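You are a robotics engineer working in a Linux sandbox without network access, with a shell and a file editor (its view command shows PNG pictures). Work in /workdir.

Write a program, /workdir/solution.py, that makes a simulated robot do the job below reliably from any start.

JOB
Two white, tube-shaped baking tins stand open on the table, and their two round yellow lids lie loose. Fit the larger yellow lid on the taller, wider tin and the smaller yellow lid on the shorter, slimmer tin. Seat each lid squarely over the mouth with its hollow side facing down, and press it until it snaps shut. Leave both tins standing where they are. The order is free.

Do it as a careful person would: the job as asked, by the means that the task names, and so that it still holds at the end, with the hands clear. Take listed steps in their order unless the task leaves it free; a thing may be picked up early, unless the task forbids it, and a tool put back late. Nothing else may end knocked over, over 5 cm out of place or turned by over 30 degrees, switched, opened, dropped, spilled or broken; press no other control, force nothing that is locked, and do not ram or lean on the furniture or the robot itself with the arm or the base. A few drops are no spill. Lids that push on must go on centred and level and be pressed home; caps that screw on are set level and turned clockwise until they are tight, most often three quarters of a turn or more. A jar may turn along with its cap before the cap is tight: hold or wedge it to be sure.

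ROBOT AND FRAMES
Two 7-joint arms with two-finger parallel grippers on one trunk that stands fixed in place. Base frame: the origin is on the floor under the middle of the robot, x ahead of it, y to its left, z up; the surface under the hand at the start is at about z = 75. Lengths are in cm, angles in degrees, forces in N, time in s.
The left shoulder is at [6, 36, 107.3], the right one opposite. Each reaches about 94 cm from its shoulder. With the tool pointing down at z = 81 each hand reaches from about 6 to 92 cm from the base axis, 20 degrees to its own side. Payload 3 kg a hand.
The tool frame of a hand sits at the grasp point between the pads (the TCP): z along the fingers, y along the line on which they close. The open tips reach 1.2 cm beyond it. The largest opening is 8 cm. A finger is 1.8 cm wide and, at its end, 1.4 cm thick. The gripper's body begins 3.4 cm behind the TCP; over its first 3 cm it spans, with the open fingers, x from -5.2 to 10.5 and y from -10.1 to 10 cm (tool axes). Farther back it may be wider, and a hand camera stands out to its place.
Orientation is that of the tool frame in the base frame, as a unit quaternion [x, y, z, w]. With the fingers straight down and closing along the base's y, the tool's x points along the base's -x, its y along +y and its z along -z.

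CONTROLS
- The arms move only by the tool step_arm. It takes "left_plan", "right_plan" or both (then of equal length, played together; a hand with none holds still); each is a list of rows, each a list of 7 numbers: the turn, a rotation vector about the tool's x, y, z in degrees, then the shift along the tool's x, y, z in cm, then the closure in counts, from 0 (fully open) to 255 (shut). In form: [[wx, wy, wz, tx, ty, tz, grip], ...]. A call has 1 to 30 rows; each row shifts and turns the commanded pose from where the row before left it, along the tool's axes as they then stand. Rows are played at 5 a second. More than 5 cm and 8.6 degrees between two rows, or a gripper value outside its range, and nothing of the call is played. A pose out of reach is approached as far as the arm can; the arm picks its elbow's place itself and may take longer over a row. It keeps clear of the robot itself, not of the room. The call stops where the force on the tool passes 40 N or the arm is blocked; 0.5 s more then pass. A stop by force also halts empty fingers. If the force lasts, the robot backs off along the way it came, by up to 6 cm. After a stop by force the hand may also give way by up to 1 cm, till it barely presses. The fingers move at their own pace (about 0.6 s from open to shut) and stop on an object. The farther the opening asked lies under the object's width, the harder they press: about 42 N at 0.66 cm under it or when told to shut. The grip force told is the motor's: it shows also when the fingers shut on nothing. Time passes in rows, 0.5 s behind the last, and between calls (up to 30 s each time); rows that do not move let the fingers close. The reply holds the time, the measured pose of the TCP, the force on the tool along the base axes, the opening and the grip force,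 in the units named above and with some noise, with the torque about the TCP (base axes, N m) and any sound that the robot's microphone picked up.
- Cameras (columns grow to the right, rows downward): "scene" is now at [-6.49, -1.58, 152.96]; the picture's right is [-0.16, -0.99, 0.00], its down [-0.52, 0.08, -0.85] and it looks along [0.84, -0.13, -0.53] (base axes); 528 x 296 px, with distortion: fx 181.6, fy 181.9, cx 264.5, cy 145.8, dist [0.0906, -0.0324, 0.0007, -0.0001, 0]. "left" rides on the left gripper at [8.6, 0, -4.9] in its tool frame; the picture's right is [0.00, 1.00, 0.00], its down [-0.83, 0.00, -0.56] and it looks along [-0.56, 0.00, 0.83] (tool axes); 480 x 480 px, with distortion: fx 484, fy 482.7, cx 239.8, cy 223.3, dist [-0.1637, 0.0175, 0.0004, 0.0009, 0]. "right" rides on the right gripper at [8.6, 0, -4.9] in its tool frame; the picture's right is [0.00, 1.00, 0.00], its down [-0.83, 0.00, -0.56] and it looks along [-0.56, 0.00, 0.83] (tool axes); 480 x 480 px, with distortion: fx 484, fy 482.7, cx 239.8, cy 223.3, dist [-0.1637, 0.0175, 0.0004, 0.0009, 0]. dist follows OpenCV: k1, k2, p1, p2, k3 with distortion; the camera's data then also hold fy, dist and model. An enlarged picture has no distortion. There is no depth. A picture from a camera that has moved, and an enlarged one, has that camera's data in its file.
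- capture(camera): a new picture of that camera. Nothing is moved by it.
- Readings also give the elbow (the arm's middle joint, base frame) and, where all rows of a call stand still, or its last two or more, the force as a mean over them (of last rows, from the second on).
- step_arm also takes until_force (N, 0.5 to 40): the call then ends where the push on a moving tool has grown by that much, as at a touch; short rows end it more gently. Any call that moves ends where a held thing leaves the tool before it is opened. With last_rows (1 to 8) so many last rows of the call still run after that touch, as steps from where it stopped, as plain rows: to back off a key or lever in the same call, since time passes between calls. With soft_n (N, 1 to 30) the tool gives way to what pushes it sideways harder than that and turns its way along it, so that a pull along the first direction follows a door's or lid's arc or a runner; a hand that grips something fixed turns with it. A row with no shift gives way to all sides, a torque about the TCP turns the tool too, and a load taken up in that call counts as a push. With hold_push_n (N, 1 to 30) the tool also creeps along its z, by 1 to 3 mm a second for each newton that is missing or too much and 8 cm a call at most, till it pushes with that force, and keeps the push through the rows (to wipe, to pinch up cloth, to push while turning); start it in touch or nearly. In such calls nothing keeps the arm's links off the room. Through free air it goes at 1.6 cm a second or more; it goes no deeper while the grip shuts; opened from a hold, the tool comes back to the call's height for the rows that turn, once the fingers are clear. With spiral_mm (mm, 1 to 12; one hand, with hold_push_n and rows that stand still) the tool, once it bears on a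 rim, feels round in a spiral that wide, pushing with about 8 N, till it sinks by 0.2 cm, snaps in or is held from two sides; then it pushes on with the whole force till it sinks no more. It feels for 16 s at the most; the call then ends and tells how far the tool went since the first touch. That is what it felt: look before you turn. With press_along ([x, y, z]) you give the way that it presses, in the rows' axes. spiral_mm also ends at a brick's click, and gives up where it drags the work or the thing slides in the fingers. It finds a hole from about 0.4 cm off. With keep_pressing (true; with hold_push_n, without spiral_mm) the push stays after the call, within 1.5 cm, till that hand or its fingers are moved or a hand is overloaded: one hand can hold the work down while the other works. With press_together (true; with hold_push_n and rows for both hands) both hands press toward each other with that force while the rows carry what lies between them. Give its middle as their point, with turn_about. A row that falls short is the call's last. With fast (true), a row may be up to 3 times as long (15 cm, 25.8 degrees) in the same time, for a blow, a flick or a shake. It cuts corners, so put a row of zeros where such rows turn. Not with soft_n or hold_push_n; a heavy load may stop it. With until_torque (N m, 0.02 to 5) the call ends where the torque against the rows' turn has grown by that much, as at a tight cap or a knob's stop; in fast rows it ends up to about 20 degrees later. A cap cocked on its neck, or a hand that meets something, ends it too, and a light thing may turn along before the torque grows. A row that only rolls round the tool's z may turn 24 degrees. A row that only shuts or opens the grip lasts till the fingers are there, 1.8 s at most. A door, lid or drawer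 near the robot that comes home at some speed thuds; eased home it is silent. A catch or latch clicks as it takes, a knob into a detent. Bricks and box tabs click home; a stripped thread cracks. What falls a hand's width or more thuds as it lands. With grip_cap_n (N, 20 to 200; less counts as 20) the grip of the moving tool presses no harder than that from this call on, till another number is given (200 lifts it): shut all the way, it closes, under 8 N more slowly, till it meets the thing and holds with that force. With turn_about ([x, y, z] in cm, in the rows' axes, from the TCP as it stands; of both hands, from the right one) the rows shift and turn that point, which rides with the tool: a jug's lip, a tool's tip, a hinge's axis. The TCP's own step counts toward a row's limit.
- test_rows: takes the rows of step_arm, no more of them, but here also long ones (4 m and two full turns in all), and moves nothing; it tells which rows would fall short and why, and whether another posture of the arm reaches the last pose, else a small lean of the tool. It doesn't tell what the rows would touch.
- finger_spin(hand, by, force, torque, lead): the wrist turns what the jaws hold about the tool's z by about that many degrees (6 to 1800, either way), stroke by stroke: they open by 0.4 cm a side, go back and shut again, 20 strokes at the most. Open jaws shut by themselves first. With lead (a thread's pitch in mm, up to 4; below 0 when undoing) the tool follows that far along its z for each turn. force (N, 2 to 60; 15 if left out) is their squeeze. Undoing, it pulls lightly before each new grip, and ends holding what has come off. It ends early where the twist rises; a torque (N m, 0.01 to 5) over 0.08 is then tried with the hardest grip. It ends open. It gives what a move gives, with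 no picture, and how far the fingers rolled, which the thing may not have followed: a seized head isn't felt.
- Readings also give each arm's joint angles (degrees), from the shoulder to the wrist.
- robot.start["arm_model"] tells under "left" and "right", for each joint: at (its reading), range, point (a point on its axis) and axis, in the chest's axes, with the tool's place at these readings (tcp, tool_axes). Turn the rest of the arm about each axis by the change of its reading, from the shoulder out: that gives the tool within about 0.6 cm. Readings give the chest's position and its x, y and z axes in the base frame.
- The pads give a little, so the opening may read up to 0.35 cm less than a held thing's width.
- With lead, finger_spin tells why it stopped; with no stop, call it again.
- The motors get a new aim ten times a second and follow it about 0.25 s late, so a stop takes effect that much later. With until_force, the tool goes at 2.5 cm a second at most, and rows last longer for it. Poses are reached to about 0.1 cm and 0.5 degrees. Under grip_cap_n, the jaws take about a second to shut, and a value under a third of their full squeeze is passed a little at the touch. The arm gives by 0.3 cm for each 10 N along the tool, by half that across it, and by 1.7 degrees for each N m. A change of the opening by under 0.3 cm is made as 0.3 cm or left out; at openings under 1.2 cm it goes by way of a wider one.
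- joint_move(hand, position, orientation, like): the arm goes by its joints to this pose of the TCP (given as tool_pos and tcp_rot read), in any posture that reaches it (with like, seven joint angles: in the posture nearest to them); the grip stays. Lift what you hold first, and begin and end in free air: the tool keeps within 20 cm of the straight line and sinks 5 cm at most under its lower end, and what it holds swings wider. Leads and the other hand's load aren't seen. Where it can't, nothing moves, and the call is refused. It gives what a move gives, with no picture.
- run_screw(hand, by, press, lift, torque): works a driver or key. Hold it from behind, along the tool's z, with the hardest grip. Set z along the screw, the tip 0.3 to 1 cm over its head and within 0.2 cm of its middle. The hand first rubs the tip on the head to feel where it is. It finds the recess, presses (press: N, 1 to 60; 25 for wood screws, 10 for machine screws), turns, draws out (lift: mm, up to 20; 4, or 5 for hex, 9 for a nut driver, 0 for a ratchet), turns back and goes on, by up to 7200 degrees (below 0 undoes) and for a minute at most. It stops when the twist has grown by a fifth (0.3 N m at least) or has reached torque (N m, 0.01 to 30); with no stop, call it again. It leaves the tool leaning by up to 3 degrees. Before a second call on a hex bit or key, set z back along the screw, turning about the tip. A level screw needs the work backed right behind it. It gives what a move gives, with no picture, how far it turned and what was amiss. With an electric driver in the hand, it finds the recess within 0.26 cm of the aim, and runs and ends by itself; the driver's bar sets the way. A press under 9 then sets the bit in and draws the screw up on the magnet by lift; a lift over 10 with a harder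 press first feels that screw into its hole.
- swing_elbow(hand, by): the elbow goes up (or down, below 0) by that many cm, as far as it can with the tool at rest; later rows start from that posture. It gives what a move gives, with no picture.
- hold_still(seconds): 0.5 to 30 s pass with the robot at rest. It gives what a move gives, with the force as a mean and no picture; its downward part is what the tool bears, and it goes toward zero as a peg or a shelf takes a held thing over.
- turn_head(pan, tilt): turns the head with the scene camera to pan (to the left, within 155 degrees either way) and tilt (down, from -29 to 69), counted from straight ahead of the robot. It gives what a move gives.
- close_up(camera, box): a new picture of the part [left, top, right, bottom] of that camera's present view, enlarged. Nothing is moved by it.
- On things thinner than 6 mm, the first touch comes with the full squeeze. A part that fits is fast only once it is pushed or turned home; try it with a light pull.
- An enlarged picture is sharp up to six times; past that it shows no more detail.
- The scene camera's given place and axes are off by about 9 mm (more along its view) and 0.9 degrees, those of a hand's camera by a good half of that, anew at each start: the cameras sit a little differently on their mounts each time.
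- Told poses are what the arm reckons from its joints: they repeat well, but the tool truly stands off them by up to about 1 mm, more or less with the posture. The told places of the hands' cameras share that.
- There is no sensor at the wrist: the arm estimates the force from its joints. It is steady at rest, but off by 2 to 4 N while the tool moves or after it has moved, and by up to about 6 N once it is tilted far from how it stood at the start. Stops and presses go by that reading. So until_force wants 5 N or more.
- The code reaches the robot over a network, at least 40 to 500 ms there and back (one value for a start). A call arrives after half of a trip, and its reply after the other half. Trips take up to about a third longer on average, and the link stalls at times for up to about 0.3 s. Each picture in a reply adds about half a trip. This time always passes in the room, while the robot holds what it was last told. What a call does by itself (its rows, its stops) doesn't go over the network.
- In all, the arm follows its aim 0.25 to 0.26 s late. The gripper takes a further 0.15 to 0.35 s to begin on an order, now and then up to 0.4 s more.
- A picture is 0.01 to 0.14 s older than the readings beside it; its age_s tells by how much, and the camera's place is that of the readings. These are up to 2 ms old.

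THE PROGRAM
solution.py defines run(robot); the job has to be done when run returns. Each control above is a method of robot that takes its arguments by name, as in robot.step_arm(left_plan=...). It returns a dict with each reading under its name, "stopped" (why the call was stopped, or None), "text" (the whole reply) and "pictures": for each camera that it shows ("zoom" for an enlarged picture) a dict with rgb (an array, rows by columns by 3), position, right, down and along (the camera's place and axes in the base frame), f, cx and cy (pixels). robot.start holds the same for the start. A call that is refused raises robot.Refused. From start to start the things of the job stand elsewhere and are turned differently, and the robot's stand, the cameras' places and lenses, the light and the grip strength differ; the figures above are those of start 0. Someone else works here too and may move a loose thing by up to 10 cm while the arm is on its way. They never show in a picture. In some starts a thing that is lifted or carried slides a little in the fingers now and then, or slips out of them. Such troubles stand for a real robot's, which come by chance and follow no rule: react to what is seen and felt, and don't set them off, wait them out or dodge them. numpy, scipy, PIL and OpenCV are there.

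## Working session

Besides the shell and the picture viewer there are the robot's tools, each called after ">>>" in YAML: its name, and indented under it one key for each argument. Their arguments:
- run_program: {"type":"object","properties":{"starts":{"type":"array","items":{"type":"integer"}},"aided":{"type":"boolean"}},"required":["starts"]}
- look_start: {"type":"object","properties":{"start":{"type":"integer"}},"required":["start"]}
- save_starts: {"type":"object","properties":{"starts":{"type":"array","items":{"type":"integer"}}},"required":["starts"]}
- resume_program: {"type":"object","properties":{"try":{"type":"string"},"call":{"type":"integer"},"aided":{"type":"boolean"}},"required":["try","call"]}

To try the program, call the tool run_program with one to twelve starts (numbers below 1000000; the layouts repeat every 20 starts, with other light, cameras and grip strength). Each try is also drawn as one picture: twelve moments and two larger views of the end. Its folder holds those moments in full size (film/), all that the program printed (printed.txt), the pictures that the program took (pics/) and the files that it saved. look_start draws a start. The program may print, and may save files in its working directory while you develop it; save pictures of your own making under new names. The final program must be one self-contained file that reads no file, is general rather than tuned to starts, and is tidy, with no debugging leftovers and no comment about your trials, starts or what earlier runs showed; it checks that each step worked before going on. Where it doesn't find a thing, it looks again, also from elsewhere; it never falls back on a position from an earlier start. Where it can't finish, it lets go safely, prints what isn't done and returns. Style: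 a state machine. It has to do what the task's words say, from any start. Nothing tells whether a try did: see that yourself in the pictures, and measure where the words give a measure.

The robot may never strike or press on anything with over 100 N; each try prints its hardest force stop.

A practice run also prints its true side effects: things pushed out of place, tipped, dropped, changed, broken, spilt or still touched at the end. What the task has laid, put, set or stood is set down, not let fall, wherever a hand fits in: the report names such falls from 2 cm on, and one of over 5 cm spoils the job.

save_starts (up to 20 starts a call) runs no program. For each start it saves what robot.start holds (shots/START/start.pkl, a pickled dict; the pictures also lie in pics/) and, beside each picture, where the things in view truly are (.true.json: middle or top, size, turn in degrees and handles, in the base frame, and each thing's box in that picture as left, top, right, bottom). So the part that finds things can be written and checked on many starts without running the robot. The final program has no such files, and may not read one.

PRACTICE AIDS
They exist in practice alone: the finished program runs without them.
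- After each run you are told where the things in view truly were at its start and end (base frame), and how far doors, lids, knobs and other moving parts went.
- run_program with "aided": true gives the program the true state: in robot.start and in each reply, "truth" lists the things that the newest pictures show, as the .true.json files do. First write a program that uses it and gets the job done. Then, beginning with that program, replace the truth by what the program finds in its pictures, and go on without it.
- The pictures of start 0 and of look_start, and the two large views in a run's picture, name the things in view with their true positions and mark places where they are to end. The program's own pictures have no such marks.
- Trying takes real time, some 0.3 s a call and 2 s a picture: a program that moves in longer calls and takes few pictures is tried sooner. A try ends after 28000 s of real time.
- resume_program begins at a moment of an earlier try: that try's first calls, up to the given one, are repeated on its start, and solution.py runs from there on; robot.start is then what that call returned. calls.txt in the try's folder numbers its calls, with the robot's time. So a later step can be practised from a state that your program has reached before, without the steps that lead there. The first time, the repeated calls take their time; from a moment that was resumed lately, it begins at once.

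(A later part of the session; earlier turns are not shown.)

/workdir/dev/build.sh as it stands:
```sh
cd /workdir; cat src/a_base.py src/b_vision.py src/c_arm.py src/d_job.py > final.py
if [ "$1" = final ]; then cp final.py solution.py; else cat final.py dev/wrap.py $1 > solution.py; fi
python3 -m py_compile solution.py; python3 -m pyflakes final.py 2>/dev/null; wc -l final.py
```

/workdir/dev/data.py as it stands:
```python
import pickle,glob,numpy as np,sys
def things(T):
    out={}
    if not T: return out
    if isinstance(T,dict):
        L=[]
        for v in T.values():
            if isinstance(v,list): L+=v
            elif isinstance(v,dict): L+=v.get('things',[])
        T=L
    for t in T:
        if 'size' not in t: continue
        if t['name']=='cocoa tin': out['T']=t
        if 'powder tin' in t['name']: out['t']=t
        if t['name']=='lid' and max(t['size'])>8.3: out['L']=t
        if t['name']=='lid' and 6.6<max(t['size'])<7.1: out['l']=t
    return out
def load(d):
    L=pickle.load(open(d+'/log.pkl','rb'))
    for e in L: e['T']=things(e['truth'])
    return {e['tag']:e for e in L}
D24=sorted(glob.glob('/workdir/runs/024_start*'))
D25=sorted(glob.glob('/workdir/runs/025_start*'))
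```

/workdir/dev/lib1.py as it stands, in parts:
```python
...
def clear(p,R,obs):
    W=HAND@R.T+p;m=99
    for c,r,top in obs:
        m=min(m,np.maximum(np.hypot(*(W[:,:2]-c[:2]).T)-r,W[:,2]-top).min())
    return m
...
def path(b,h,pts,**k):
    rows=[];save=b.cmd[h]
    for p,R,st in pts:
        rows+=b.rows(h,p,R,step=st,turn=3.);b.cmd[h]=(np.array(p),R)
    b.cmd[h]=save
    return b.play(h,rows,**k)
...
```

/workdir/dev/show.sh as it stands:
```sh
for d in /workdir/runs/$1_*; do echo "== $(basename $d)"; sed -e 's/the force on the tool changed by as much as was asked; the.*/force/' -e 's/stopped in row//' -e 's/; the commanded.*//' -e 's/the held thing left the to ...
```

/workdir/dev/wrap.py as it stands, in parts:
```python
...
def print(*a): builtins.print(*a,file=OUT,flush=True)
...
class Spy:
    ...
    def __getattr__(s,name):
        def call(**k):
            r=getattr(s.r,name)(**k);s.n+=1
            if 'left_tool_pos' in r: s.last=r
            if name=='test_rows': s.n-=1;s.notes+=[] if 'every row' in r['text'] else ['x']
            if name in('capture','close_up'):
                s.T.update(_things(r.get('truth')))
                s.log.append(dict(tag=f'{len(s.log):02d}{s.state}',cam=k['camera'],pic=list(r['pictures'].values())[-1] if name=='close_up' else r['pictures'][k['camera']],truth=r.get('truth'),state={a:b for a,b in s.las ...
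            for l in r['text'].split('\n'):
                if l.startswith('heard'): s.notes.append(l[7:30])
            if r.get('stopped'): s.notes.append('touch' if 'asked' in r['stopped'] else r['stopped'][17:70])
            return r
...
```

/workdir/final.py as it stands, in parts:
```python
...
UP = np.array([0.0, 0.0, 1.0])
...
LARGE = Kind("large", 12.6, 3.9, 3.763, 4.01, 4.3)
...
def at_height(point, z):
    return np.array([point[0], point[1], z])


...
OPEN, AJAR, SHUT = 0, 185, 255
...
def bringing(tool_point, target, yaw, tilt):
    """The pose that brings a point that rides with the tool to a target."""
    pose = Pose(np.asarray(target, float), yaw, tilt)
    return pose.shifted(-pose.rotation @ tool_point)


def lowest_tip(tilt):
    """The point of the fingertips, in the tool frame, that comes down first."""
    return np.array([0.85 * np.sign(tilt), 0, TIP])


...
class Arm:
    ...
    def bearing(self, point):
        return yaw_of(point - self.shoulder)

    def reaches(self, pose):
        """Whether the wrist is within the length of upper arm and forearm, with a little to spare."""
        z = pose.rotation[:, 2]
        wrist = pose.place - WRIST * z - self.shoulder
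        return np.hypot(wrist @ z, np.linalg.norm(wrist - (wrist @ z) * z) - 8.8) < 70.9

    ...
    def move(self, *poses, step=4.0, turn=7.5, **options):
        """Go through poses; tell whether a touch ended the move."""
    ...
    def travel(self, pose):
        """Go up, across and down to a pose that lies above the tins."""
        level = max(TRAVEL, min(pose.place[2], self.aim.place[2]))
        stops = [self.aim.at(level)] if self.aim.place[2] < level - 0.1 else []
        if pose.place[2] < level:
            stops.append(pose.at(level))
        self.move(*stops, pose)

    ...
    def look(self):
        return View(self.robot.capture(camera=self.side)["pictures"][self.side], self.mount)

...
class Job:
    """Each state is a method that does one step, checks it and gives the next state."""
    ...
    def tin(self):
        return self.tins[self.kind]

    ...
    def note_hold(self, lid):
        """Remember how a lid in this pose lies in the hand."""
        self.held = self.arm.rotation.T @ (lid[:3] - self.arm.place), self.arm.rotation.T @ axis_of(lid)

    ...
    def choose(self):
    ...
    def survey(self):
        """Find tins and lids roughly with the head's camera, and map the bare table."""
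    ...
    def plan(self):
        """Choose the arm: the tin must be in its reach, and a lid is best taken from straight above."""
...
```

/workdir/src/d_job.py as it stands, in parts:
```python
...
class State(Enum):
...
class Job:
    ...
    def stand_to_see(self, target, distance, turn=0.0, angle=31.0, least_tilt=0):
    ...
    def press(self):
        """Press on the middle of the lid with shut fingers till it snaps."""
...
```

```bash
cd /workdir && bash dev/show.sh 031 190; tail -n1 runs/031*/calls.txt
```

```text
== 031_start102
0/2 Tr SURVEY>PLAN tin [67.25 14.  ] e[3.15 0.  ] lid [72.24 26.08 76.47] 0
5/9 Tl MEASURE_TIN>PLAN tin [64.01 13.92] e[-0.09 -0.08]
16/10 Tl MEASURE_LID>GRASP lid [69.84 25.88 76.07] 0 e[-0.16 -0.12  0.17] 0
18/10 Tl GRASP>None lid [69.84 25.88 76.07] 0 e[-0.16 -0.12  0.17] 0
Traceback (most recent call last):
  File "solution.py", line 1317, in run
    try: Job(sp).run()
         ~~~~~~~~~~~^^
  File "solution.py", line 668, in run
    state = getattr(self, state.name.lower())()
  File "solution.py", line 1301, in g
    nxt=f(self);return nxt
  File "solution.py", line 877, in grasp
    poses = self.easiest(self.approaches(self.grasp_poses, self.lid, [0] if kind is LARGE else [0, 6, 12, 18]), 8.0)
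                         ~~~~~~~~~~~~~~~^^^^^^^^^^^^^^^^^^^^^^^^^^^^^^^^^^^^^^^^^^^^^^^^^^^^^^^^^^^^^^^^^^^^^^
  File "solution.py", line 714, in approaches
    return [(abs(turn) + 4 * tilt, poses_for(self.arm.bearing(target) + turn, tilt))
                                             ~~~~~~~~~~~~~~~~^^^^^^^^
  File "solution.py", line 494, in bearing
    return yaw_of(point - self.shoulder)
                  ~~~~~~^~~~~~~~~~~~~~~
ValueError: operands could not be broadcast together with shapes (5,) (3,) 

time 20.0
== 031_start6
0/2 Tr SURVEY>PLAN tin [87.25  5.  ] e[ 0.55 -0.7 ] lid [66.61 20.43 75.71] 0
5/9 Tl MEASURE_TIN>PLAN tin [86.68  5.67] e[-0.02 -0.03]
16/10 Tl MEASURE_LID>GRASP lid [64.9  21.01 76.11] 0 e[-0.1   0.01  0.21] 0
18/10 Tl GRASP>None lid [64.9  21.01 76.11] 0 e[-0.1   0.01  0.21] 0
Traceback (most recent call last):
  File "solution.py", line 1317, in run
    try: Job(sp).run()
         ~~~~~~~~~~~^^
  File "solution.py", line 668, in run
    state = getattr(self, state.name.lower())()
  File "solution.py", line 1301, in g
    nxt=f(self);return nxt
  File "solution.py", line 877, in grasp
    poses = self.easiest(self.approaches(self.grasp_poses, self.lid, [0] if kind is LARGE else [0, 6, 12, 18]), 8.0)
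                         ~~~~~~~~~~~~~~~^^^^^^^^^^^^^^^^^^^^^^^^^^^^^^^^^^^^^^^^^^^^^^^^^^^^^^^^^^^^^^^^^^^^^^
  File "solution.py", line 714, in approaches
    return [(abs(turn) + 4 * tilt, poses_for(self.arm.bearing(target) + turn, tilt))
                                             ~~~~~~~~~~~~~~~~^^^^^^^^
  File "solution.py", line 494, in bearing
    return yaw_of(point - self.shoulder)
                  ~~~~~~^~~~~~~~~~~~~~~
ValueError: operands could not be broadcast together with shapes (5,) (3,) 

time 28.8
== 031_start64
0/2 Tr SURVEY>PLAN tin [66.   6.5] e[-0.8 -0.9] lid [44.31 29.55 76.22] 0
5/9 Tl MEASURE_TIN>PLAN tin [66.81  7.33] e[ 0.01 -0.07]
16/10 Tl MEASURE_LID>GRASP lid [44.84 30.92 76.18] 0 e[-0.16 -0.08  0.28] 0
18/10 Tl GRASP>None lid [44.84 30.92 76.18] 0 e[-0.16 -0.08  0.28] 0
Traceback (most recent call last):
  File "solution.py", line 1317, in run
    try: Job(sp).run()
         ~~~~~~~~~~~^^
  File "solution.py", line 668, in run
    state = getattr(self, state.name.lower())()
  File "solution.py", line 1301, in g
    nxt=f(self);return nxt
  File "solution.py", line 877, in grasp
    poses = self.easiest(self.approaches(self.grasp_poses, self.lid, [0] if kind is LARGE else [0, 6, 12, 18]), 8.0)
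                         ~~~~~~~~~~~~~~~^^^^^^^^^^^^^^^^^^^^^^^^^^^^^^^^^^^^^^^^^^^^^^^^^^^^^^^^^^^^^^^^^^^^^^
  File "solution.py", line 714, in approaches
    return [(abs(turn) + 4 * tilt, poses_for(self.arm.bearing(target) + turn, tilt))
                                             ~~~~~~~~~~~~~~~~^^^^^^^^
  File "solution.py", line 494, in bearing
    return yaw_of(point - self.shoulder)
                  ~~~~~~^~~~~~~~~~~~~~~
ValueError: operands could not be broadcast together with shapes (5,) (3,) 

time 24.3
== 031_start80
0/2 Tr SURVEY>PLAN tin [76.5 -3. ] e[-2.2  2.6] lid [62.86 18.65 75.82] 0
5/9 Tl MEASURE_TIN>PLAN tin [78.71 -5.63] e[ 0.01 -0.03]
16/10 Tl MEASURE_LID>GRASP lid [64.89 15.96 76.07] 0 e[-0.11 -0.04  0.17] 0
18/10 Tl GRASP>None lid [64.89 15.96 76.07] 0 e[-0.11 -0.04  0.17] 0
Traceback (most recent call last):
  File "solution.py", line 1317, in run
    try: Job(sp).run()
         ~~~~~~~~~~~^^
  File "solution.py", line 668, in run
    state = getattr(self, state.name.lower())()
  File "solution.py", line 1301, in g
    nxt=f(self);return nxt
  File "solution.py", line 877, in grasp
    poses = self.easiest(self.approaches(self.grasp_poses, self.lid, [0] if kind is LARGE else [0, 6, 12, 18]), 8.0)
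                         ~~~~~~~~~~~~~~~^^^^^^^^^^^^^^^^^^^^^^^^^^^^^^^^^^^^^^^^^^^^^^^^^^^^^^^^^^^^^^^^^^^^^^
  File "solution.py", line 714, in approaches
    return [(abs(turn) + 4 * tilt, poses_for(self.arm.bearing(target) + turn, tilt))
                                             ~~~~~~~~~~~~~~~~^^^^^^^^
  File "solution.py", line 494, in bearing
    return yaw_of(point - self.shoulder)
                  ~~~~~~^~~~~~~~~~~~~~~
ValueError: operands could not be broadcast together with shapes (5,) (3,) 

time 26.3
==> runs/031_start102/calls.txt <==
18 20.1 s capture

==> runs/031_start6/calls.txt <==
18 29.2 s capture

==> runs/031_start64/calls.txt <==
18 24.5 s capture

==> runs/031_start80/calls.txt <==
18 26.6 s capture
```

```bash
cd /workdir && sed -i 's/return yaw_of(point - self.shoulder)/return yaw_of(point[:2] - self.shoulder[:2])/' src/c_arm.py && bash dev/build.sh && cat > dev/mock.py <<'E'
import sys,time;sys.path.insert(0,'/workdir/dev')
from data import *
exec(open('/workdir/final.py').read())
np.set_printoptions(precision=1,suppress=True,linewidth=170)
class Mock:
    class Refused(Exception): pass
    def __init__(s,d):
        s.L=load(d);s.start={'chest position':[0,0,107.3],'stopped':None,'text':''}
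        for h,y in(('left',18),('right',-30)): s.start.update({h+'_tool_pos':[55,y,103],h+'_tcp_rot':[0,1,0,0],h+'_width':0.4,h+'_grip_force':20})
        s.st=dict(s.start);s.v=False
    def step_arm(s,**k):
        for h in('left','right'):
            if h+'_plan' in k:
                p=np.array(s.st[h+'_tool_pos'],float);R=Rotation.from_quat(s.st[h+'_tcp_rot'])
                for r in k[h+'_plan']:
                    assert np.linalg.norm(r[:3])<8.6 and np.linalg.norm(r[3:6])<5
                    p=p+R.apply(r[3:6]);R=R*Rotation.from_rotvec(r[:3],degrees=True)
                s.st={**s.st,h+'_tool_pos':p,h+'_tcp_rot':R.as_quat()}
                if s.v: print('   ',h,p,R.as_matrix()[:,2],len(k[h+'_plan']),k[h+'_plan'][-1][6],k.get('until_force',''))
        return s.st
    def test_rows(s,**k):
        assert len(list(k.values())[0])<=30
        return {'text':'every row is in reach'}
    def turn_head(s,**k): return s.st
    def capture(s,camera): return {'pictures':{camera:s.L['scenez']['pic']}}
    def close_up(s,camera,box): return {'pictures':{'zoom':s.L['scenez']['pic']}}
if __name__=='__main__':
    m=Mock(D24[0]);j=Job(m);j.choose();print(j.survey(),j.plan(),j.tins.values(),j.lid,j.other_lids);m.v=True
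    j.measured[LARGE]=j.arm
    j.lid=np.r_[j.tin[:2]+[-8.3,0],75.9,0,0]
    for st in('grasp','drag','pinch','stand_up','topple','put_down','recover','give_up','finish'):
        if st=='pinch': j.lid=np.r_[j.tin[:2]+[3,14],75.9,0,0]
        if st=='put_down': j.note_hold(j.lid)
        t0=time.time();print(st,getattr(j,st)(),round(time.time()-t0,2),j.lid)
E
python3 dev/mock.py
```

```text
1255 final.py
State.PLAN State.MEASURE_TIN dict_values([array([58.8,  7.8, 87.6]), array([ 54.8, -25.8,  85. ])]) [60.9 22.  76.2  0.2 -0.1] [Post(centre=array([58.4, -6.3, 76.2]), radius=3.4, top=76.8)]
grasp State.DRAG 0.02 [50.5  7.8 75.9  0.   0. ]
    left [50.8  9.  96. ] [ 0.3 -0.1 -0.9] 12 255 
    left [50.8  9.  80.1] [ 0.3 -0.1 -0.9] 16 255 8
    left [50.8  9.  76.8] [ 0.3 -0.1 -0.9] 12 255 6
    left [50.8 24.  76.6] [ 0.3 -0.1 -0.9] 27 255 20
    left [50.8 24.  79.6] [ 0.3 -0.1 -0.9] 4 255 
drag State.SURVEY 0.36 [50.5  7.8 75.9  0.   0. ]
    left [62.5 25.8 96. ] [ 0.4 -0.1 -0.9] 8 185 
    left [62.5 25.8 80. ] [ 0.4 -0.1 -0.9] 17 185 8
    left [62.5 25.8 77. ] [ 0.4 -0.1 -0.9] 7 185 8
    left [62.5 25.8 77. ] [ 0.4 -0.1 -0.9] 2 255 
    left [62.5 25.8 77. ] [ 0.4 -0.1 -0.9] 2 255 
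pinch State.STAND_UP 0.04 [61.8 21.8 75.9  0.   0. ]
    left [57.6 25.9 96. ] [-0.  -0.9 -0.4] 26 255 
    left [57.6 25.9 83.5] [-0.  -0.9 -0.4] 13 255 8
    left [57.6 25.9 79. ] [-0.  -0.9 -0.4] 23 255 6
    left [57.6 25.9 79. ] [-0.  -0.9 -0.4] 2 185 
    left [57.7 29.2 80.8] [-0.  -0.9 -0.4] 4 185 
stand_up State.TOPPLE 0.14 [61.8 24.8 79.3 90.  -2.2]
    left [61.7 21.3 96. ] [ 0.  0. -1.] 25 255 
    left [61.7 21.3 83.3] [ 0.  0. -1.] 13 255 8
    left [61.8 26.2 83.3] [ 0.  0. -1.] 8 255 8
topple State.SURVEY 0.08 [61.8 24.8 79.3 90.  -2.2]
    left [62.5 25.8 96. ] [ 0.4 -0.1 -0.9] 10 255 
    left [62.5 25.8 81.1] [ 0.4 -0.1 -0.9] 30 255 6
    left [62.5 25.8 77.1] [ 0.4 -0.1 -0.9] 8 255 6
put_down State.RELEASE 0.01 [61.8 24.8 79.3 90.  -2.2]
    left [62.5 25.8 77.1] [ 0.4 -0.1 -0.9] 2 255 
recover State.PUT_DOWN 0.0 [61.8 24.8 79.3 90.  -2.2]
Giving up on the large lid.
    left [62.5 25.8 96. ] [ 0.4 -0.1 -0.9] 6 255 
    left [62.5 25.8 81.1] [ 0.4 -0.1 -0.9] 30 255 6
    left [62.5 25.8 77.1] [ 0.4 -0.1 -0.9] 8 255 6
    left [62.5 25.8 77.1] [ 0.4 -0.1 -0.9] 2 185 
    left [62.5 25.8 80.1] [ 0.4 -0.1 -0.9] 3 185 
give_up State.CHOOSE 0.05 [61.8 24.8 79.3 90.  -2.2]
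    left [ 48.  52. 110.] [ 0.  0. -1.] 13 0 
finish State.DONE 0.0 [61.8 24.8 79.3 90.  -2.2]
```

>>> run_program:
  starts: [102,80,64,6]
  aided: true

```text
start 102: the program ran to its end; ended at 316 s after 198 calls; force stops 0; side effects: none; picture: runs/032_start102/film.png
truly, at the start (base frame, cm): cocoa tin middle [64.1, 14.0, 81.3], turned 89.0 degrees; empty baking powder tin middle [64.3, -24.7, 80.0], turned 15.0 degrees; lid middle [70.0, 26.0, 75.9], turned -90.0 degrees; lid middle [68.0, -2.0, 75.9], turned -90.0 degrees
truly, at the end (base frame, cm): cocoa tin middle [64.1, 14.0, 81.3], turned 89.0 degrees; empty baking powder tin middle [64.3, -24.7, 80.0], turned 15.0 degrees; lid middle [64.3, -24.7, 84.5], turned 42.0 degrees
truly, parts that move: kitchen scale tare button slides from 0 (shut) to 2 (open) mm: -0 at the start, -0 to -0 on the way, -0 at the end

start 80: the program ran to its end; ended at 315 s after 202 calls; force stops 0; side effects: none; picture: runs/032_start80/film.png
truly, at the start (base frame, cm): cocoa tin middle [78.7, -5.6, 81.3], turned 48.0 degrees; empty baking powder tin middle [68.4, -22.2, 80.0], turned -119.0 degrees; lid middle [65.0, 16.0, 75.9], turned -90.0 degrees; lid middle [63.0, -12.0, 75.9], turned -90.0 degrees; lid middle [87.0, 27.0, 85.3], turned -80.0 degrees; choc spread jar middle [87.0, 27.0, 80.5], turned -80.0 degrees; teaspoon middle [85.0, 15.0, 75.7], turned -15.0 degrees
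truly, at the end (base frame, cm): cocoa tin middle [79.2, -6.2, 81.3], turned 53.0 degrees; empty baking powder tin middle [68.4, -22.2, 80.0], turned -118.0 degrees; lid middle [68.4, -22.2, 84.5], turned -67.0 degrees
truly, parts that move: kitchen scale tare button slides from 0 (shut) to 2 (open) mm: -0 at the start, -0 to -0 on the way, -0 at the end

start 64: the program ran to its end; ended at 151 s after 99 calls; force stops 0; side effects: none; picture: runs/032_start64/film.png
truly, at the start (base frame, cm): cocoa tin middle [66.8, 7.4, 81.3], turned 175.0 degrees; empty baking powder tin middle [48.5, -32.8, 80.0], turned -32.0 degrees; lid middle [67.0, 42.0, 85.3], turned -80.0 degrees; choc spread jar middle [67.0, 42.0, 80.5], turned -80.0 degrees; teaspoon middle [65.0, 30.0, 75.7], turned -15.0 degrees; salt drum lid middle [91.5, 30.5, 92.8], turned -65.0 degrees; lid middle [45.0, 31.0, 75.9], turned -90.0 degrees; wooden spoon middle [78.0, -42.5, 75.8], turned 2.0 degrees; mug middle [83.9, 16.3, 79.8], turned -20.0 degrees; salt drum middle [91.5, 30.5, 84.0], turned -65.0 degrees; checked tea towel middle [77.9, -15.7, 75.2], its own corners [[72.0, -34.5, 75.1], [71.9, -34.4, 75.3], [97.4, -18.5, 75.3], [97.5, -18.6, 75.1]], 51% lying open; lid middle [43.0, 3.0, 75.9], turned -90.0 degrees; baking tray middle [80.0, -61.5, 75.9], turned 0.0 degrees; tablespoon middle [91.0, -35.6, 75.4], turned -174.0 degrees; steel mixing bowl middle [87.6, -8.5, 80.2], turned -90.0 degrees
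truly, at the end (base frame, cm): cocoa tin middle [66.8, 7.3, 81.3], turned 177.0 degrees; empty baking powder tin middle [48.5, -32.8, 80.0], turned -31.0 degrees; lid middle [48.5, -32.8, 84.5], turned -138.0 degrees; lid middle [67.0, 42.0, 85.3], turned -80.0 degrees; choc spread jar middle [67.0, 42.0, 80.5], turned -80.0 degrees; dial middle [65.0, 79.5, 79.8], turned to 0.0 degrees (shut 0.0, open 355.0)
truly, parts that move: dial turns from 0 (shut) to 355 (open) degrees: 0 at the start, 0 to 0 on the way, 0 at the end; kitchen scale tare button slides from 0 (shut) to 2 (open) mm: -0 at the start, -0 to -0 on the way, -0 at the end

start 6: the program ran to its end; ended at 194 s after 115 calls; force stops 0; side effects: none; picture: runs/032_start6/film.png
truly, at the start (base frame, cm): cocoa tin middle [86.7, 5.7, 81.3], turned 149.0 degrees; empty baking powder tin middle [66.6, -21.2, 80.0], turned 109.0 degrees; lid middle [65.0, 21.0, 75.9], turned -90.0 degrees; lid middle [63.0, -7.0, 75.9], turned -90.0 degrees; lid middle [87.0, 32.0, 85.3], turned -80.0 degrees
truly, at the end (base frame, cm): cocoa tin middle [87.0, 5.3, 81.3], turned 152.0 degrees; empty baking powder tin middle [66.6, -21.2, 80.0], turned 109.0 degrees; lid middle [66.6, -21.2, 84.5], turned -111.0 degrees
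```

```bash
cd /workdir && bash dev/show.sh 032 190; tail -qn1 runs/032*/calls.txt
```

```text
== 032_start102
0/2 Tr SURVEY>PLAN tin [67.25 14.  ] e[3.15 0.  ] lid [72.24 26.08 76.47] 0
5/9 Tl MEASURE_TIN>PLAN tin [64.01 13.92] e[-0.09 -0.08]
16/10 Tl MEASURE_LID>GRASP lid [69.84 25.91 76.08] 0 e[-0.16 -0.09  0.18] 0
18/11 Tl GRASP>CARRY lid [69.94 25.96 75.96] 0 e[-0.06 -0.04  0.06] 0 held [-1.36 -0.06  1.79] [-0.3  0. ] w7.76 g18.8 y-59 t0 touch
30/11 Tl CARRY>None tin [64.01 13.92] e[-0.09 -0.08] held [-1.36 -0.06  1.79] [-0.3  0. ] w7.45 g0.1 y-59 t0 e[ -0.03  -0.12 -11.53] 0 (left hand): LOST; the comman
CARRY:  5 (left hand): LOST
31/11 Tl RECOVER>SURVEY
34/13 Tr SURVEY>SEARCH tin [64.01 13.92] e[-0.09 -0.08]
38/14 Tl SEARCH>PLAN tin [64.01 13.92] e[-0.09 -0.08] lid [70.92 25.43 74.17] 0 e[ 0.72  0.03 -1.73] 0
40/15 Tl MEASURE_LID>GRASP lid [70.03 25.33 76.12] 0 e[-0.17 -0.07  0.22] 0
42/16 Tl GRASP>CARRY lid [70.13 25.37 75.96] 0 e[-0.07 -0.03  0.06] 0 held [-1.41 -0.01  1.8 ] [-0.5  0.1] w7.76 g17.8 y-69 t0 touch
54/16 Tl CARRY>None tin [64.01 13.92] e[-0.09 -0.08] held [-1.41 -0.01  1.8 ] [-0.5  0.1] w7.45 g0.1 y-70 t1 e[ -0.05  -0.12 -11.39] 0 (left hand): LOST; the comman
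CARRY:  5 (left hand): LOST
55/16 Tl RECOVER>SURVEY
58/18 Tr SURVEY>PLAN tin [64.01 13.92] e[-0.09 -0.08] lid [72.12 25.9  76.65] 0
62/19 Tl MEASURE_LID>GRASP lid [69.86 25.76 76.1 ] 0 e[-0.14 -0.14  0.2 ] 0
64/20 Tl GRASP>CARRY lid [69.97 25.82 75.95] 0 e[-0.03 -0.08  0.05] 0 held [-1.33  0.02  1.8 ] [-0.3  0. ] w7.76 g18.5 y-59 t0 touch
76/21 Tl CARRY>SEAT tin [64.   13.94] e[-0.1  -0.06] held [-2.13 -0.03  1.93] [ 0.5 -0.2] w7.6 g19.6 y-21 t7 e[ 0.02 -0.14  0.06] 7
79/21 Tl SEAT>RELEASE
81/22 Tl RELEASE>INSPECT
84/24 Tl INSPECT>PRESS lid [64.03 13.89 87.15] 0 e[-0.07 -0.11  0.05] 0
87/24 Tl PRESS>INSPECT snap touch
91/26 Tl INSPECT>CHOOSE lid [64.05 13.91 87.04] 0 e[-0.05 -0.09  0.04] 0
94/28 tr SURVEY>PLAN tin [ 67.25 -26.  ] e[ 2.95 -1.3 ] lid [70.69 -2.76 76.11] 0
98/35 tr MEASURE_TIN>PLAN tin [ 64.28 -24.71] e[-0.02 -0.01]
109/36 tr MEASURE_LID>GRASP lid [67.93 -2.09 76.01] 0 e[-0.07 -0.09  0.11] 0
111/37 tr GRASP>CARRY lid [67.94 -2.01 75.93] 0 e[-0.06 -0.01  0.03] 0 held [0.06 0.   0.51] [-0.2 -0.3] w6.75 g23.5 y29 t0 touch
122/37 tr CARRY>None tin [ 64.28 -24.71] e[-0.02 -0.01] held [0.06 0.   0.51] [-0.2 -0.3] w6.04 g0.1 y20 t4 e[  4.85 -10.2  -17.05] 0 thud  (right hand): LOST; the comm
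CARRY:  11 (right hand): LOST
123/37 tr RECOVER>SURVEY
126/39 tr SURVEY>PLAN tin [ 64.28 -24.71] e[-0.02 -0.01] lid [ 62.47 -12.18  76.44] 0
130/40 tr MEASURE_LID>GRASP lid [ 60.13 -11.26  76.13] 6 e[-0.17  0.04  0.23] 180
132/41 tr GRASP>PINCH lid [ 60.21 -11.19  75.96] 1 e[-0.09  0.11  0.06] 180
138/41 tr PINCH>STAND_UP held [ 0.13 -3.3   1.14] [21.4  0.1] w0.39 g39.6 y25 t22
143/41 tr STAND_UP>TOPPLE lid [ 72.21 -11.19  78.4 ] 90 e[11.91  0.11  2.5 ] 180 touch
148/41 tr TOPPLE>SURVEY
151/43 tr SURVEY>PLAN tin [ 64.28 -24.71] e[-0.02 -0.01] lid [ 71.34 -11.03  77.26] 0
155/44 tr MEASURE_LID>GRASP lid [ 69.62 -10.29  76.03] 0 e[-0.08 -0.09  0.13] 0
157/45 tr GRASP>CARRY lid [ 69.66 -10.25  75.94] 0 e[-0.04 -0.05  0.04] 0 held [ 0.03 -0.07  0.59] [-0.1 -0. ] w6.75 g27.7 y22 t0 touch
168/46 tr CARRY>SEAT tin [ 64.25 -24.69] e[-0.05  0.01] held [-0.05 -0.03  0.76] [ 0.7 -0.4] w6.71 g24.6 y11 t7 e[ 0.02 -0.02  0.07] 7
171/46 tr SEAT>RELEASE
173/47 tr RELEASE>INSPECT
176/49 tr INSPECT>PRESS lid [ 64.29 -24.74  84.55] 0 e[-0.01 -0.04 -0.05] 0
179/49 tr PRESS>INSPECT snap touch
183/51 tr INSPECT>CHOOSE lid [ 64.3  -24.72  84.45] 0 e[-0.   -0.02 -0.05] 0
186/51 tr FINISH>DONE
The large lid is pressed home.
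The small lid is pressed home.
time 316.1
== 032_start6
0/2 Tr SURVEY>PLAN tin [87.25  5.25] e[ 0.55 -0.45] lid [66.66 20.43 75.65] 0
5/9 Tl MEASURE_TIN>PLAN tin [86.69  5.68] e[-0.01 -0.02]
16/10 Tl MEASURE_LID>GRASP lid [64.91 20.98 76.11] 0 e[-0.09 -0.02  0.21] 0
18/11 Tl GRASP>CARRY lid [64.94 20.98 75.89] 0 e[-0.06 -0.02 -0.01] 0 held [-1.34 -0.04  1.78] [-0.1  0. ] w7.68 g16.8 y-14 t0 touch
30/12 Tl CARRY>SEAT tin [86.65  5.69] e[-0.05 -0.01] held [-2.01 -0.01  1.84] [ 0.8 -0.2] w7.68 g17.0 y-21 t15 e[-0.06  0.05  0.08] 15
33/12 Tl SEAT>RELEASE touch
35/13 Tl RELEASE>INSPECT
38/15 Tl INSPECT>NUDGE lid [86.47  5.77 87.93] 15 e[ 0.07 -0.03 -0.07] 14
41/15 Tl NUDGE>INSPECT
45/17 Tl INSPECT>NUDGE lid [86.71  5.55 87.89] 15 e[ 0.11  0.05 -0.11] 13
48/17 Tl NUDGE>INSPECT
52/19 Tl INSPECT>PRESS lid [86.98  5.35 87.16] 0 e[-0.02  0.05  0.06] 0
55/19 Tl PRESS>INSPECT snap
59/21 Tl INSPECT>CHOOSE lid [87.01  5.29 87.02] 0 e[ 0.01 -0.01  0.02] 0
62/23 tr SURVEY>PLAN tin [ 67.5  -21.25] e[ 0.9  -0.05] lid [64.73 -7.33 75.4 ] 0
66/30 tr MEASURE_TIN>PLAN tin [ 66.65 -21.23] e[ 0.05 -0.03]
77/31 tr MEASURE_LID>GRASP lid [63.   -7.07 76.07] 0 e[ 0.   -0.07  0.17] 0
79/32 tr GRASP>CARRY lid [63.02 -7.07 75.94] 0 e[ 0.02 -0.07  0.04] 0 held [0.02 0.02 0.6 ] [-0.1  0.2] w6.73 g43.2 y27 t0 touch
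90/33 tr CARRY>SEAT tin [ 66.61 -21.23] e[ 0.01 -0.03] held [-0.06 -0.02  0.71] [ 0.4 -0.2] w6.63 g39.5 y14 t7 e[-0.03 -0.07  0.01] 7
93/33 tr SEAT>RELEASE
95/34 tr RELEASE>INSPECT
98/36 tr INSPECT>PRESS lid [ 66.67 -21.26  84.59] 0 e[ 0.07  0.04 -0.01] 0
101/36 tr PRESS>INSPECT snap touch
105/38 tr INSPECT>CHOOSE lid [ 66.7  -21.23  84.46] 0 e[ 0.1  -0.03 -0.04] 0
108/38 tr FINISH>DONE
The large lid is pressed home.
The small lid is pressed home.
time 193.5
== 032_start64
0/2 Tr SURVEY>PLAN tin [66.   6.5] e[-0.8 -0.9] lid [44.34 29.58 76.19] 0
5/9 Tl MEASURE_TIN>PLAN tin [66.81  7.33] e[ 0.01 -0.07]
16/10 Tl MEASURE_LID>GRASP lid [44.82 30.95 76.17] 0 e[-0.18 -0.05  0.27] 0
18/11 Tl GRASP>CARRY lid [44.91 30.96 75.96] 0 e[-0.09 -0.04  0.06] 0 held [-1.32  0.02  1.77] [ 0.1 -0.1] w7.74 g18.5 y-7 t0 touch
30/12 Tl CARRY>SEAT tin [66.87  7.3 ] e[ 0.07 -0.1 ] held [-2.16 -0.02  1.79] [1.1 0.1] w7.58 g17.2 y-25 t7 e[-0.02 -0.04 -0.04] 7
33/12 Tl SEAT>RELEASE
35/13 Tl RELEASE>INSPECT
38/15 Tl INSPECT>PRESS lid [66.74  7.2  87.21] 0 e[-0.06 -0.1   0.11] 0
41/15 Tl PRESS>INSPECT snap touch
45/17 Tl INSPECT>CHOOSE lid [66.81  7.23 87.11] 0 e[ 0.01 -0.07  0.11] 0
48/19 tr SURVEY>PLAN tin [ 48.5 -33.5] e[ 0.  -0.7] lid [42.96  1.85 75.43] 14
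52/26 tr MEASURE_TIN>PLAN tin [ 48.5  -32.87] e[ 0.   -0.07]
63/27 tr MEASURE_LID>GRASP lid [42.94  2.83 76.01] 0 e[-0.06 -0.17  0.11] 0
65/28 tr GRASP>CARRY lid [42.97  2.91 75.96] 0 e[-0.03 -0.09  0.06] 0 held [0.03 0.1  0.67] [-0.1 -0. ] w6.75 g26.0 y46 t0 touch
76/29 tr CARRY>SEAT tin [ 48.48 -32.89] e[-0.02 -0.09] held [-0.01 -0.13  0.8 ] [0.2 0.2] w6.72 g24.9 y4 t7 e[ 0.03 -0.12  0.03] 7
79/29 tr SEAT>RELEASE
81/30 tr RELEASE>INSPECT
84/32 tr INSPECT>PRESS lid [ 48.49 -32.87  84.58] 0 e[-0.01 -0.07 -0.02] 0
87/32 tr PRESS>INSPECT snap touch
91/34 tr INSPECT>CHOOSE lid [ 48.54 -32.87  84.43] 0 e[ 0.04 -0.07 -0.07] 0
94/34 tr FINISH>DONE
The large lid is pressed home.
The small lid is pressed home.
time 151.0
== 032_start80
0/2 Tr SURVEY>PLAN tin [76.5 -3. ] e[-2.2  2.6] lid [62.86 18.65 75.82] 0
5/9 Tl MEASURE_TIN>PLAN tin [78.72 -5.65] e[ 0.02 -0.05]
16/10 Tl MEASURE_LID>GRASP lid [64.91 15.99 76.03] 0 e[-0.09 -0.01  0.13] 0
18/11 Tl GRASP>CARRY lid [64.97 15.98 76.  ] 0 e[-0.03 -0.02  0.1 ] 0 held [-1.41  0.02  1.8 ] [-0.4 -0.1] w7.68 g18.8 y-19 t0 touch
30/11 Tl CARRY>None tin [78.72 -5.65] e[ 0.02 -0.05] held [-1.41  0.02  1.8 ] [-0.4 -0.1] w7.46 g0.1 y-19 t0 e[  0.08  -0.02 -12.74] 0 (left hand): LOST; the comman
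CARRY:  5 (left hand): LOST
31/11 Tl RECOVER>SURVEY
34/13 Tr SURVEY>PLAN tin [78.72 -5.65] e[ 0.02 -0.05] lid [62.33 18.54 75.84] 0
38/14 Tl MEASURE_LID>GRASP lid [64.39 15.89 76.05] 0 e[-0.11 -0.01  0.15] 0
40/15 Tl GRASP>CARRY lid [64.42 15.85 76.  ] 0 e[-0.08 -0.05  0.1 ] 0 held [-1.39  0.04  1.78] [-0.1  0. ] w7.74 g18.4 y-19 t0 touch
52/16 Tl CARRY>SEAT tin [78.76 -5.69] e[ 0.06 -0.09] held [-2.09 -0.02  1.93] [ 0.5 -0.4] w7.62 g17.4 y-30 t8 e[-0.07  0.05  0.05] 8
55/16 Tl SEAT>RELEASE touch
57/17 Tl RELEASE>INSPECT
60/19 Tl INSPECT>NUDGE lid [78.72 -5.63 87.95] 7 e[ 0.02 -0.03  0.05] 5
63/19 Tl NUDGE>INSPECT
67/21 Tl INSPECT>NUDGE lid [78.69 -5.65 87.96] 7 e[-0.01  0.05  0.06] 5
70/21 Tl NUDGE>INSPECT
74/23 Tl INSPECT>NUDGE lid [78.68 -5.75 87.96] 7 e[-0.02 -0.05  0.06] 5
77/23 Tl NUDGE>INSPECT
81/25 Tl INSPECT>NUDGE lid [78.74 -5.79 87.95] 7 e[0.04 0.01 0.05] 5
84/25 Tl NUDGE>INSPECT
88/27 Tl INSPECT>NUDGE lid [78.81 -5.92 87.94] 7 e[ 0.01 -0.02  0.04] 5
91/27 Tl NUDGE>INSPECT
95/29 Tl INSPECT>NUDGE lid [78.92 -5.99 87.94] 7 e[0.02 0.01 0.04] 5
98/29 Tl NUDGE>INSPECT
102/31 Tl INSPECT>NUDGE lid [78.99 -6.1  87.93] 7 e[-0.01 -0.    0.03] 5
105/31 Tl NUDGE>INSPECT
109/33 Tl INSPECT>NUDGE lid [79.14 -6.17 87.96] 7 e[0.04 0.03 0.06] 5
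112/33 Tl NUDGE>INSPECT
116/35 Tl INSPECT>NUDGE lid [79.16 -6.22 87.94] 6 e[ 0.06 -0.02  0.04] 5
119/35 Tl NUDGE>INSPECT
123/37 Tl INSPECT>NUDGE lid [79.19 -6.17 87.92] 6 e[-0.01  0.03  0.02] 4
126/37 Tl NUDGE>INSPECT
130/39 Tl INSPECT>PRESS lid [79.26 -6.27 87.19] 0 e[ 0.06 -0.07 -0.01] 2
133/39 Tl PRESS>INSPECT snap
137/41 Tl INSPECT>CHOOSE lid [79.22 -6.27 87.09] 0 e[ 0.02 -0.07  0.09] 0
140/43 tr SURVEY>PLAN tin [ 66.25 -19.5 ] e[-2.15  2.7 ] lid [60.29 -9.44 76.64] 0
144/50 tr MEASURE_TIN>PLAN tin [ 68.39 -22.23] e[-0.01 -0.03]
155/51 tr MEASURE_LID>GRASP lid [ 62.77 -12.1   76.32] 0 e[-0.23 -0.1   0.42] 0
157/52 tr GRASP>CARRY lid [ 62.89 -12.01  75.93] 0 e[-0.11 -0.01  0.03] 0 held [0.01 0.03 0.57] [ 0.3 -0.2] w6.73 g28.4 y-17 t0 touch
168/53 tr CARRY>SEAT tin [ 68.34 -22.24] e[-0.06 -0.04] held [ 0.02 -0.02  1.14] [ 1.7 -0.1] w6.66 g26.0 y12 t7 e[ 0.11  0.01 -0.03] 7
171/53 tr SEAT>RELEASE
173/54 tr RELEASE>INSPECT
176/56 tr INSPECT>PRESS lid [ 68.39 -22.23  84.61] 0 e[-0.01 -0.03  0.01] 0
179/56 tr PRESS>INSPECT snap touch
183/58 tr INSPECT>CHOOSE lid [ 68.41 -22.27  84.49] 0 e[ 0.01 -0.07 -0.01] 0
186/58 tr FINISH>DONE
The large lid is pressed home.
The small lid is pressed home.
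time 314.9
198 316.1 s step_arm
115 193.5 s step_arm
99 151.0 s step_arm
202 314.9 s step_arm
```

```bash
cd /workdir && sed -i "s/s.n-=1;s.notes/s.notes/" dev/wrap.py && cat > dev/x4.py <<'E'
def run(robot):
    sp=Spy(robot);j=Job(sp);j.choose();a=j.arm;sp.state='X'
    def truth(tag):
        a.look();T=sp.T;print(tag,'lid',T['L']['centre'],T['L']['tilt'],'tin',T['T']['centre'],T['T']['tilt'],a.reply['left_force'],sp.notes);sp.notes.clear();return T
    T=truth('start');j.tins[LARGE]=at_height(T['T']['centre'],LARGE.rim);j.measured[LARGE]=a
    class G:
        def clutter(s,p): return 0
    j.ground=G();j.lid=np.r_[T['L']['centre'],0,0];j.visits[State.PRESS]=1
    j.press();j.stand_to_see(j.tin,24,least_tilt=6);truth('after')
    for e in sp.log: cv2.imwrite(e['tag']+'.png',e['pic']['rgb'][:,:,::-1])
E
bash dev/build.sh dev/x4.py; sed -n 60,66p runs/032_start80/calls.txt; sed -n 38,44p runs/032_start6/calls.txt
```

```text
1255 final.py
60 98.8 s step_arm
61 100.1 s step_arm
62 100.3 s capture
63 102.0 s step_arm
64 102.3 s capture
65 102.7 s close_up
66 103.2 s test_rows
38 65.3 s step_arm
39 65.7 s capture
40 67.5 s step_arm
41 67.9 s capture
42 68.5 s close_up
43 69.1 s test_rows
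44 71.1 s step_arm
```

>>> resume_program:
  try: "032_start80"
  call: 63
  aided: true

```text
start 80: the program ran to its end; ended at 116 s after 8 calls; force stops 0; side effects: none; picture: runs/033_start80/film.png
truly, at the start (base frame, cm): cocoa tin middle [78.7, -5.6, 81.3], turned 48.0 degrees; empty baking powder tin middle [68.4, -22.2, 80.0], turned -119.0 degrees; lid middle [65.0, 16.0, 75.9], turned -90.0 degrees; lid middle [63.0, -12.0, 75.9], turned -90.0 degrees; lid middle [87.0, 27.0, 85.3], turned -80.0 degrees; choc spread jar middle [87.0, 27.0, 80.5], turned -80.0 degrees; teaspoon middle [85.0, 15.0, 75.7], turned -15.0 degrees
truly, at the end (base frame, cm): cocoa tin middle [78.8, -5.6, 81.3], turned 48.0 degrees; empty baking powder tin middle [68.4, -22.2, 80.0], turned -119.0 degrees; lid middle [78.8, -5.6, 87.0], turned -97.0 degrees; lid middle [63.0, -12.0, 75.9], turned -90.0 degrees; teaspoon middle [85.0, 15.0, 75.7], turned -15.0 degrees; lid middle [87.0, 27.0, 85.3], turned -80.0 degrees; mug middle [103.9, 1.3, 79.8], turned -20.0 degrees; choc spread jar middle [87.0, 27.0, 80.5], turned -80.0 degrees
truly, parts that move: kitchen scale tare button slides from 0 (shut) to 2 (open) mm: -0 at the start, -0 to -0 on the way, -0 at the end
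```

>>> resume_program:
  try: "032_start6"
  call: 40
  aided: true

```text
start 6: the program ran to its end; ended at 82 s after 8 calls; force stops 0; side effects: none; picture: runs/034_start6/film.png
truly, at the start (base frame, cm): cocoa tin middle [86.7, 5.7, 81.3], turned 149.0 degrees; empty baking powder tin middle [66.6, -21.2, 80.0], turned 109.0 degrees; lid middle [65.0, 21.0, 75.9], turned -90.0 degrees; lid middle [63.0, -7.0, 75.9], turned -90.0 degrees; lid middle [87.0, 32.0, 85.3], turned -80.0 degrees
truly, at the end (base frame, cm): cocoa tin middle [86.7, 5.6, 81.3], turned 150.0 degrees; empty baking powder tin middle [66.6, -21.2, 80.0], turned 109.0 degrees; lid middle [86.4, 5.8, 88.0], turned -92.0 degrees; lid middle [87.0, 32.0, 85.3], turned -80.0 degrees; teaspoon middle [85.0, 20.0, 75.7], turned -15.0 degrees; mug middle [103.9, 6.3, 79.8], turned -20.0 degrees; choc spread jar middle [87.0, 32.0, 80.5], turned -80.0 degrees; lid middle [63.0, -7.0, 75.9], turned -90.0 degrees; salt drum middle [111.5, 20.5, 84.0], turned -65.0 degrees; steel mixing bowl middle [107.6, -18.5, 80.2], turned -90.0 degrees; chocolate-smeared mug middle [119.5, 0.8, 79.8], turned -39.0 degrees
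```

```bash
cd /workdir && bash dev/show.sh 033 190; bash dev/show.sh 034 190
```

```text
== 033_start80
start lid [78.7, -5.6, 87.9] 5 tin [78.8, -5.6, 81.3] 0 [1.0, 0.4, -0.3] []
1/1 Tl PRESS>INSPECT snap
after lid [78.8, -5.6, 87.0] 0 tin [78.8, -5.6, 81.3] 0 [1.9, 0.5, -1.0] []
== 034_start6
start lid [86.4, 5.8, 88.0] 14 tin [86.7, 5.7, 81.3] 0 [-1.9, 0.3, -0.5] []
1/1 Tl PRESS>INSPECT
after lid [86.4, 5.8, 88.0] 15 tin [86.7, 5.6, 81.3] 0 [-0.4, -2.0, 0.9] []
```

View /workdir/runs/034_start6/film.png

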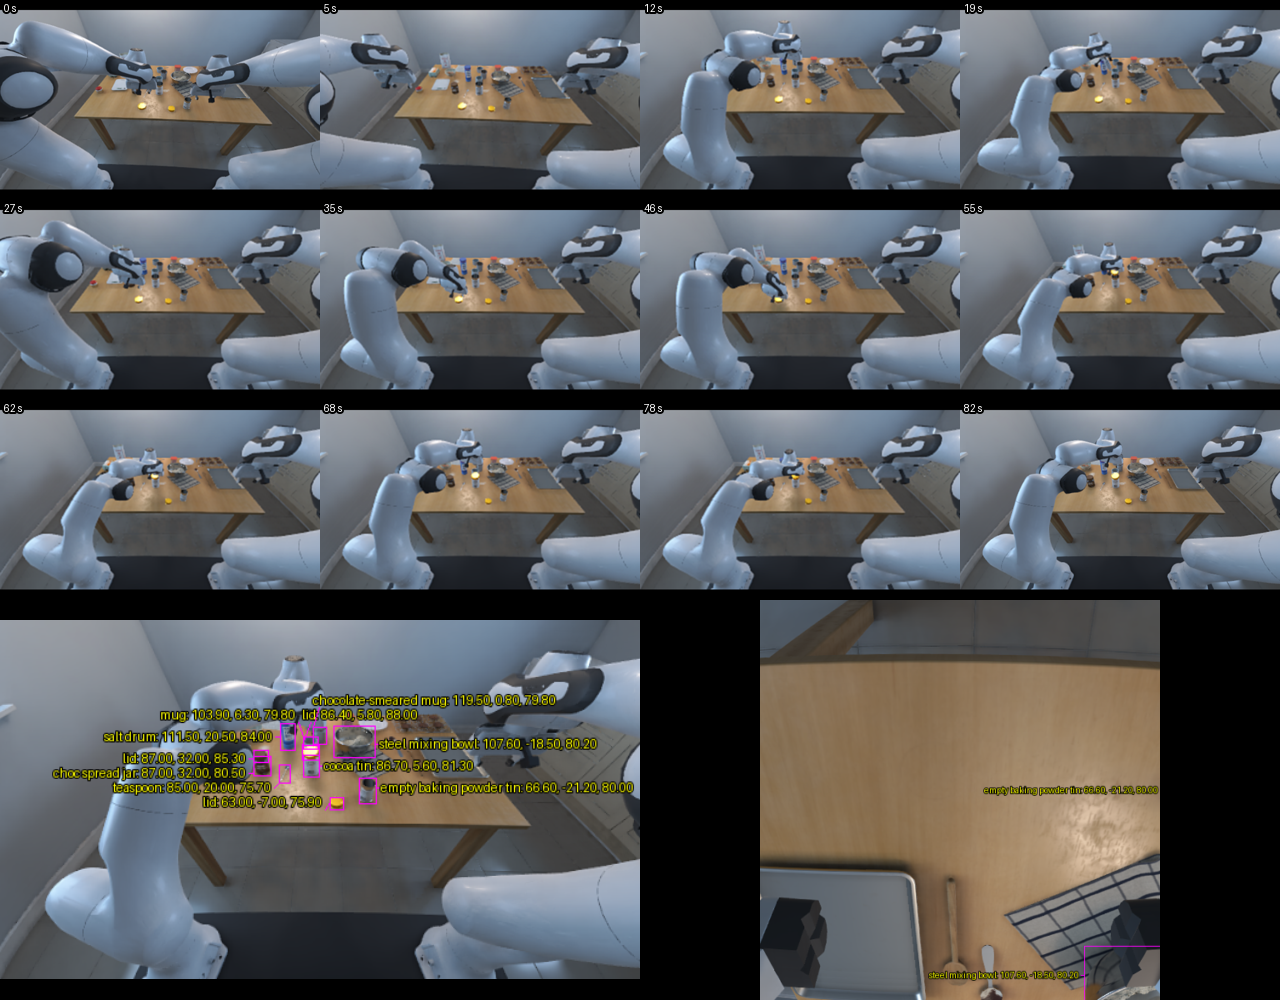

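```bash
cd /workdir && cat > dev/x4.py <<'E'
def run(robot):
    sp=Spy(robot);j=Job(sp);j.choose();a=j.arm;sp.state='X'
    def truth(tag):
        sp.T.clear();a.look();sp.capture(camera='scene');T=sp.T;print(tag,{k:(T[k]['centre'],T[k]['tilt']) for k in 'LT' if k in T},a.reply['left_force'],a.error,sp.notes);sp.notes.clear();return dict(T)
    T=truth('start');top=np.array(T['L']['centre'])+[0,0,.9];yaw=a.bearing(top)
    tilt=next(t for t in range(0,42,2) if all(a.reaches(bringing(lowest_tip(t),top+h*UP,yaw,t)) for h in(.8,-1.8)));print(tilt)
    P=lambda h:bringing(lowest_tip(tilt),top+h*UP,yaw,tilt)
    a.closure=SHUT;a.travel(P(4));a.move(P(.8),step=1)
    for h in np.arange(0,-2.5,-.4):
        t=a.move(P(h),step=.1,until_force=30);truth(round(h,1))
        if a.reply['left_force'][2]>28: break
    a.move(P(3));j.stand_to_see(top,24,least_tilt=6);truth('after')
    for e in sp.log: cv2.imwrite(e['tag']+'.png',e['pic']['rgb'][:,:,::-1])
E
bash dev/build.sh dev/x4.py
```

```text
1255 final.py
```

>>> resume_program:
  try: "032_start6"
  call: 40
  aided: true

```text
start 6: the program crashed; ended at 92 s after 23 calls; force stops 0; side effects: cocoa/cap is still touched; picture: runs/035_start6/film.png
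truly, at the start (base frame, cm): cocoa tin middle [86.7, 5.7, 81.3], turned 149.0 degrees; empty baking powder tin middle [66.6, -21.2, 80.0], turned 109.0 degrees; lid middle [65.0, 21.0, 75.9], turned -90.0 degrees; lid middle [63.0, -7.0, 75.9], turned -90.0 degrees; lid middle [87.0, 32.0, 85.3], turned -80.0 degrees
truly, at the end (base frame, cm): cocoa tin middle [86.8, 5.6, 81.3], turned 151.0 degrees; empty baking powder tin middle [66.6, -21.2, 80.0], turned 109.0 degrees; lid middle [86.5, 5.6, 87.9], turned -93.0 degrees; teaspoon middle [85.0, 20.0, 75.7], turned -15.0 degrees; lid middle [87.0, 32.0, 85.3], turned -80.0 degrees; choc spread jar middle [87.0, 32.0, 80.5], turned -80.0 degrees; salt drum lid middle [111.5, 20.5, 92.8], turned -65.0 degrees; lid middle [63.0, -7.0, 75.9], turned -90.0 degrees; steel mixing bowl middle [107.6, -18.5, 80.2], turned -90.0 degrees; chocolate-smeared mug middle [119.5, 0.8, 79.8], turned -39.0 degrees; checked tea towel middle [97.9, -25.7, 75.2], its own corners [[92.0, -44.5, 75.1], [91.9, -44.4, 75.3], [117.4, -28.5, 75.3], [117.4, -28.6, 75.1]], 51% lying open
Traceback (most recent call last):
  File "solution.py", line 1331, in run
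    t=a.move(P(h),step=.1,until_force=30);truth(round(h,1))
  File "solution.py", line 560, in move
    raise Interrupted("the hand fell short of its aim")
<run_path>.Interrupted: the hand fell short of its aim
```

```bash
cd /workdir && bash dev/show.sh 035 190
```

```text
== 035_start6
start {'L': ([86.4, 5.8, 88.0], 14), 'T': ([86.7, 5.7, 81.3], 0)} [-1.9, 0.3, -0.5] [0. 0. 0.] []
22
0.0 {'L': ([86.4, 5.8, 88.0], 14), 'T': ([86.7, 5.7, 81.3], 0)} [-0.9, -1.0, 0.5] [-0.06 -0.01  0.04] []
-0.4 {'L': ([86.4, 5.8, 88.0], 14), 'T': ([86.7, 5.7, 81.3], 0)} [-2.0, 0.2, 6.4] [-0.08 -0.01  0.34] []
-0.8 {'L': ([86.5, 5.8, 88.0], 14), 'T': ([86.7, 5.6, 81.3], 0)} [-3.7, 0.8, 11.6] [-0.05 -0.02  0.74] []
-1.2 {'L': ([86.5, 5.7, 88.0], 14), 'T': ([86.7, 5.6, 81.3], 0)} [-6.1, 0.4, 16.2] [-0.05 -0.03  1.12] []
-1.6 {'L': ([86.4, 5.7, 87.9], 15), 'T': ([86.7, 5.6, 81.3], 0)} [-7.8, 1.9, 19.1] [-0.09 -0.04  1.49] []
-2.0 {'L': ([86.5, 5.7, 87.9], 14), 'T': ([86.8, 5.6, 81.3], 0)} [-5.5, 1.6, 23.0] [-0.06 -0.07  1.89] []
```

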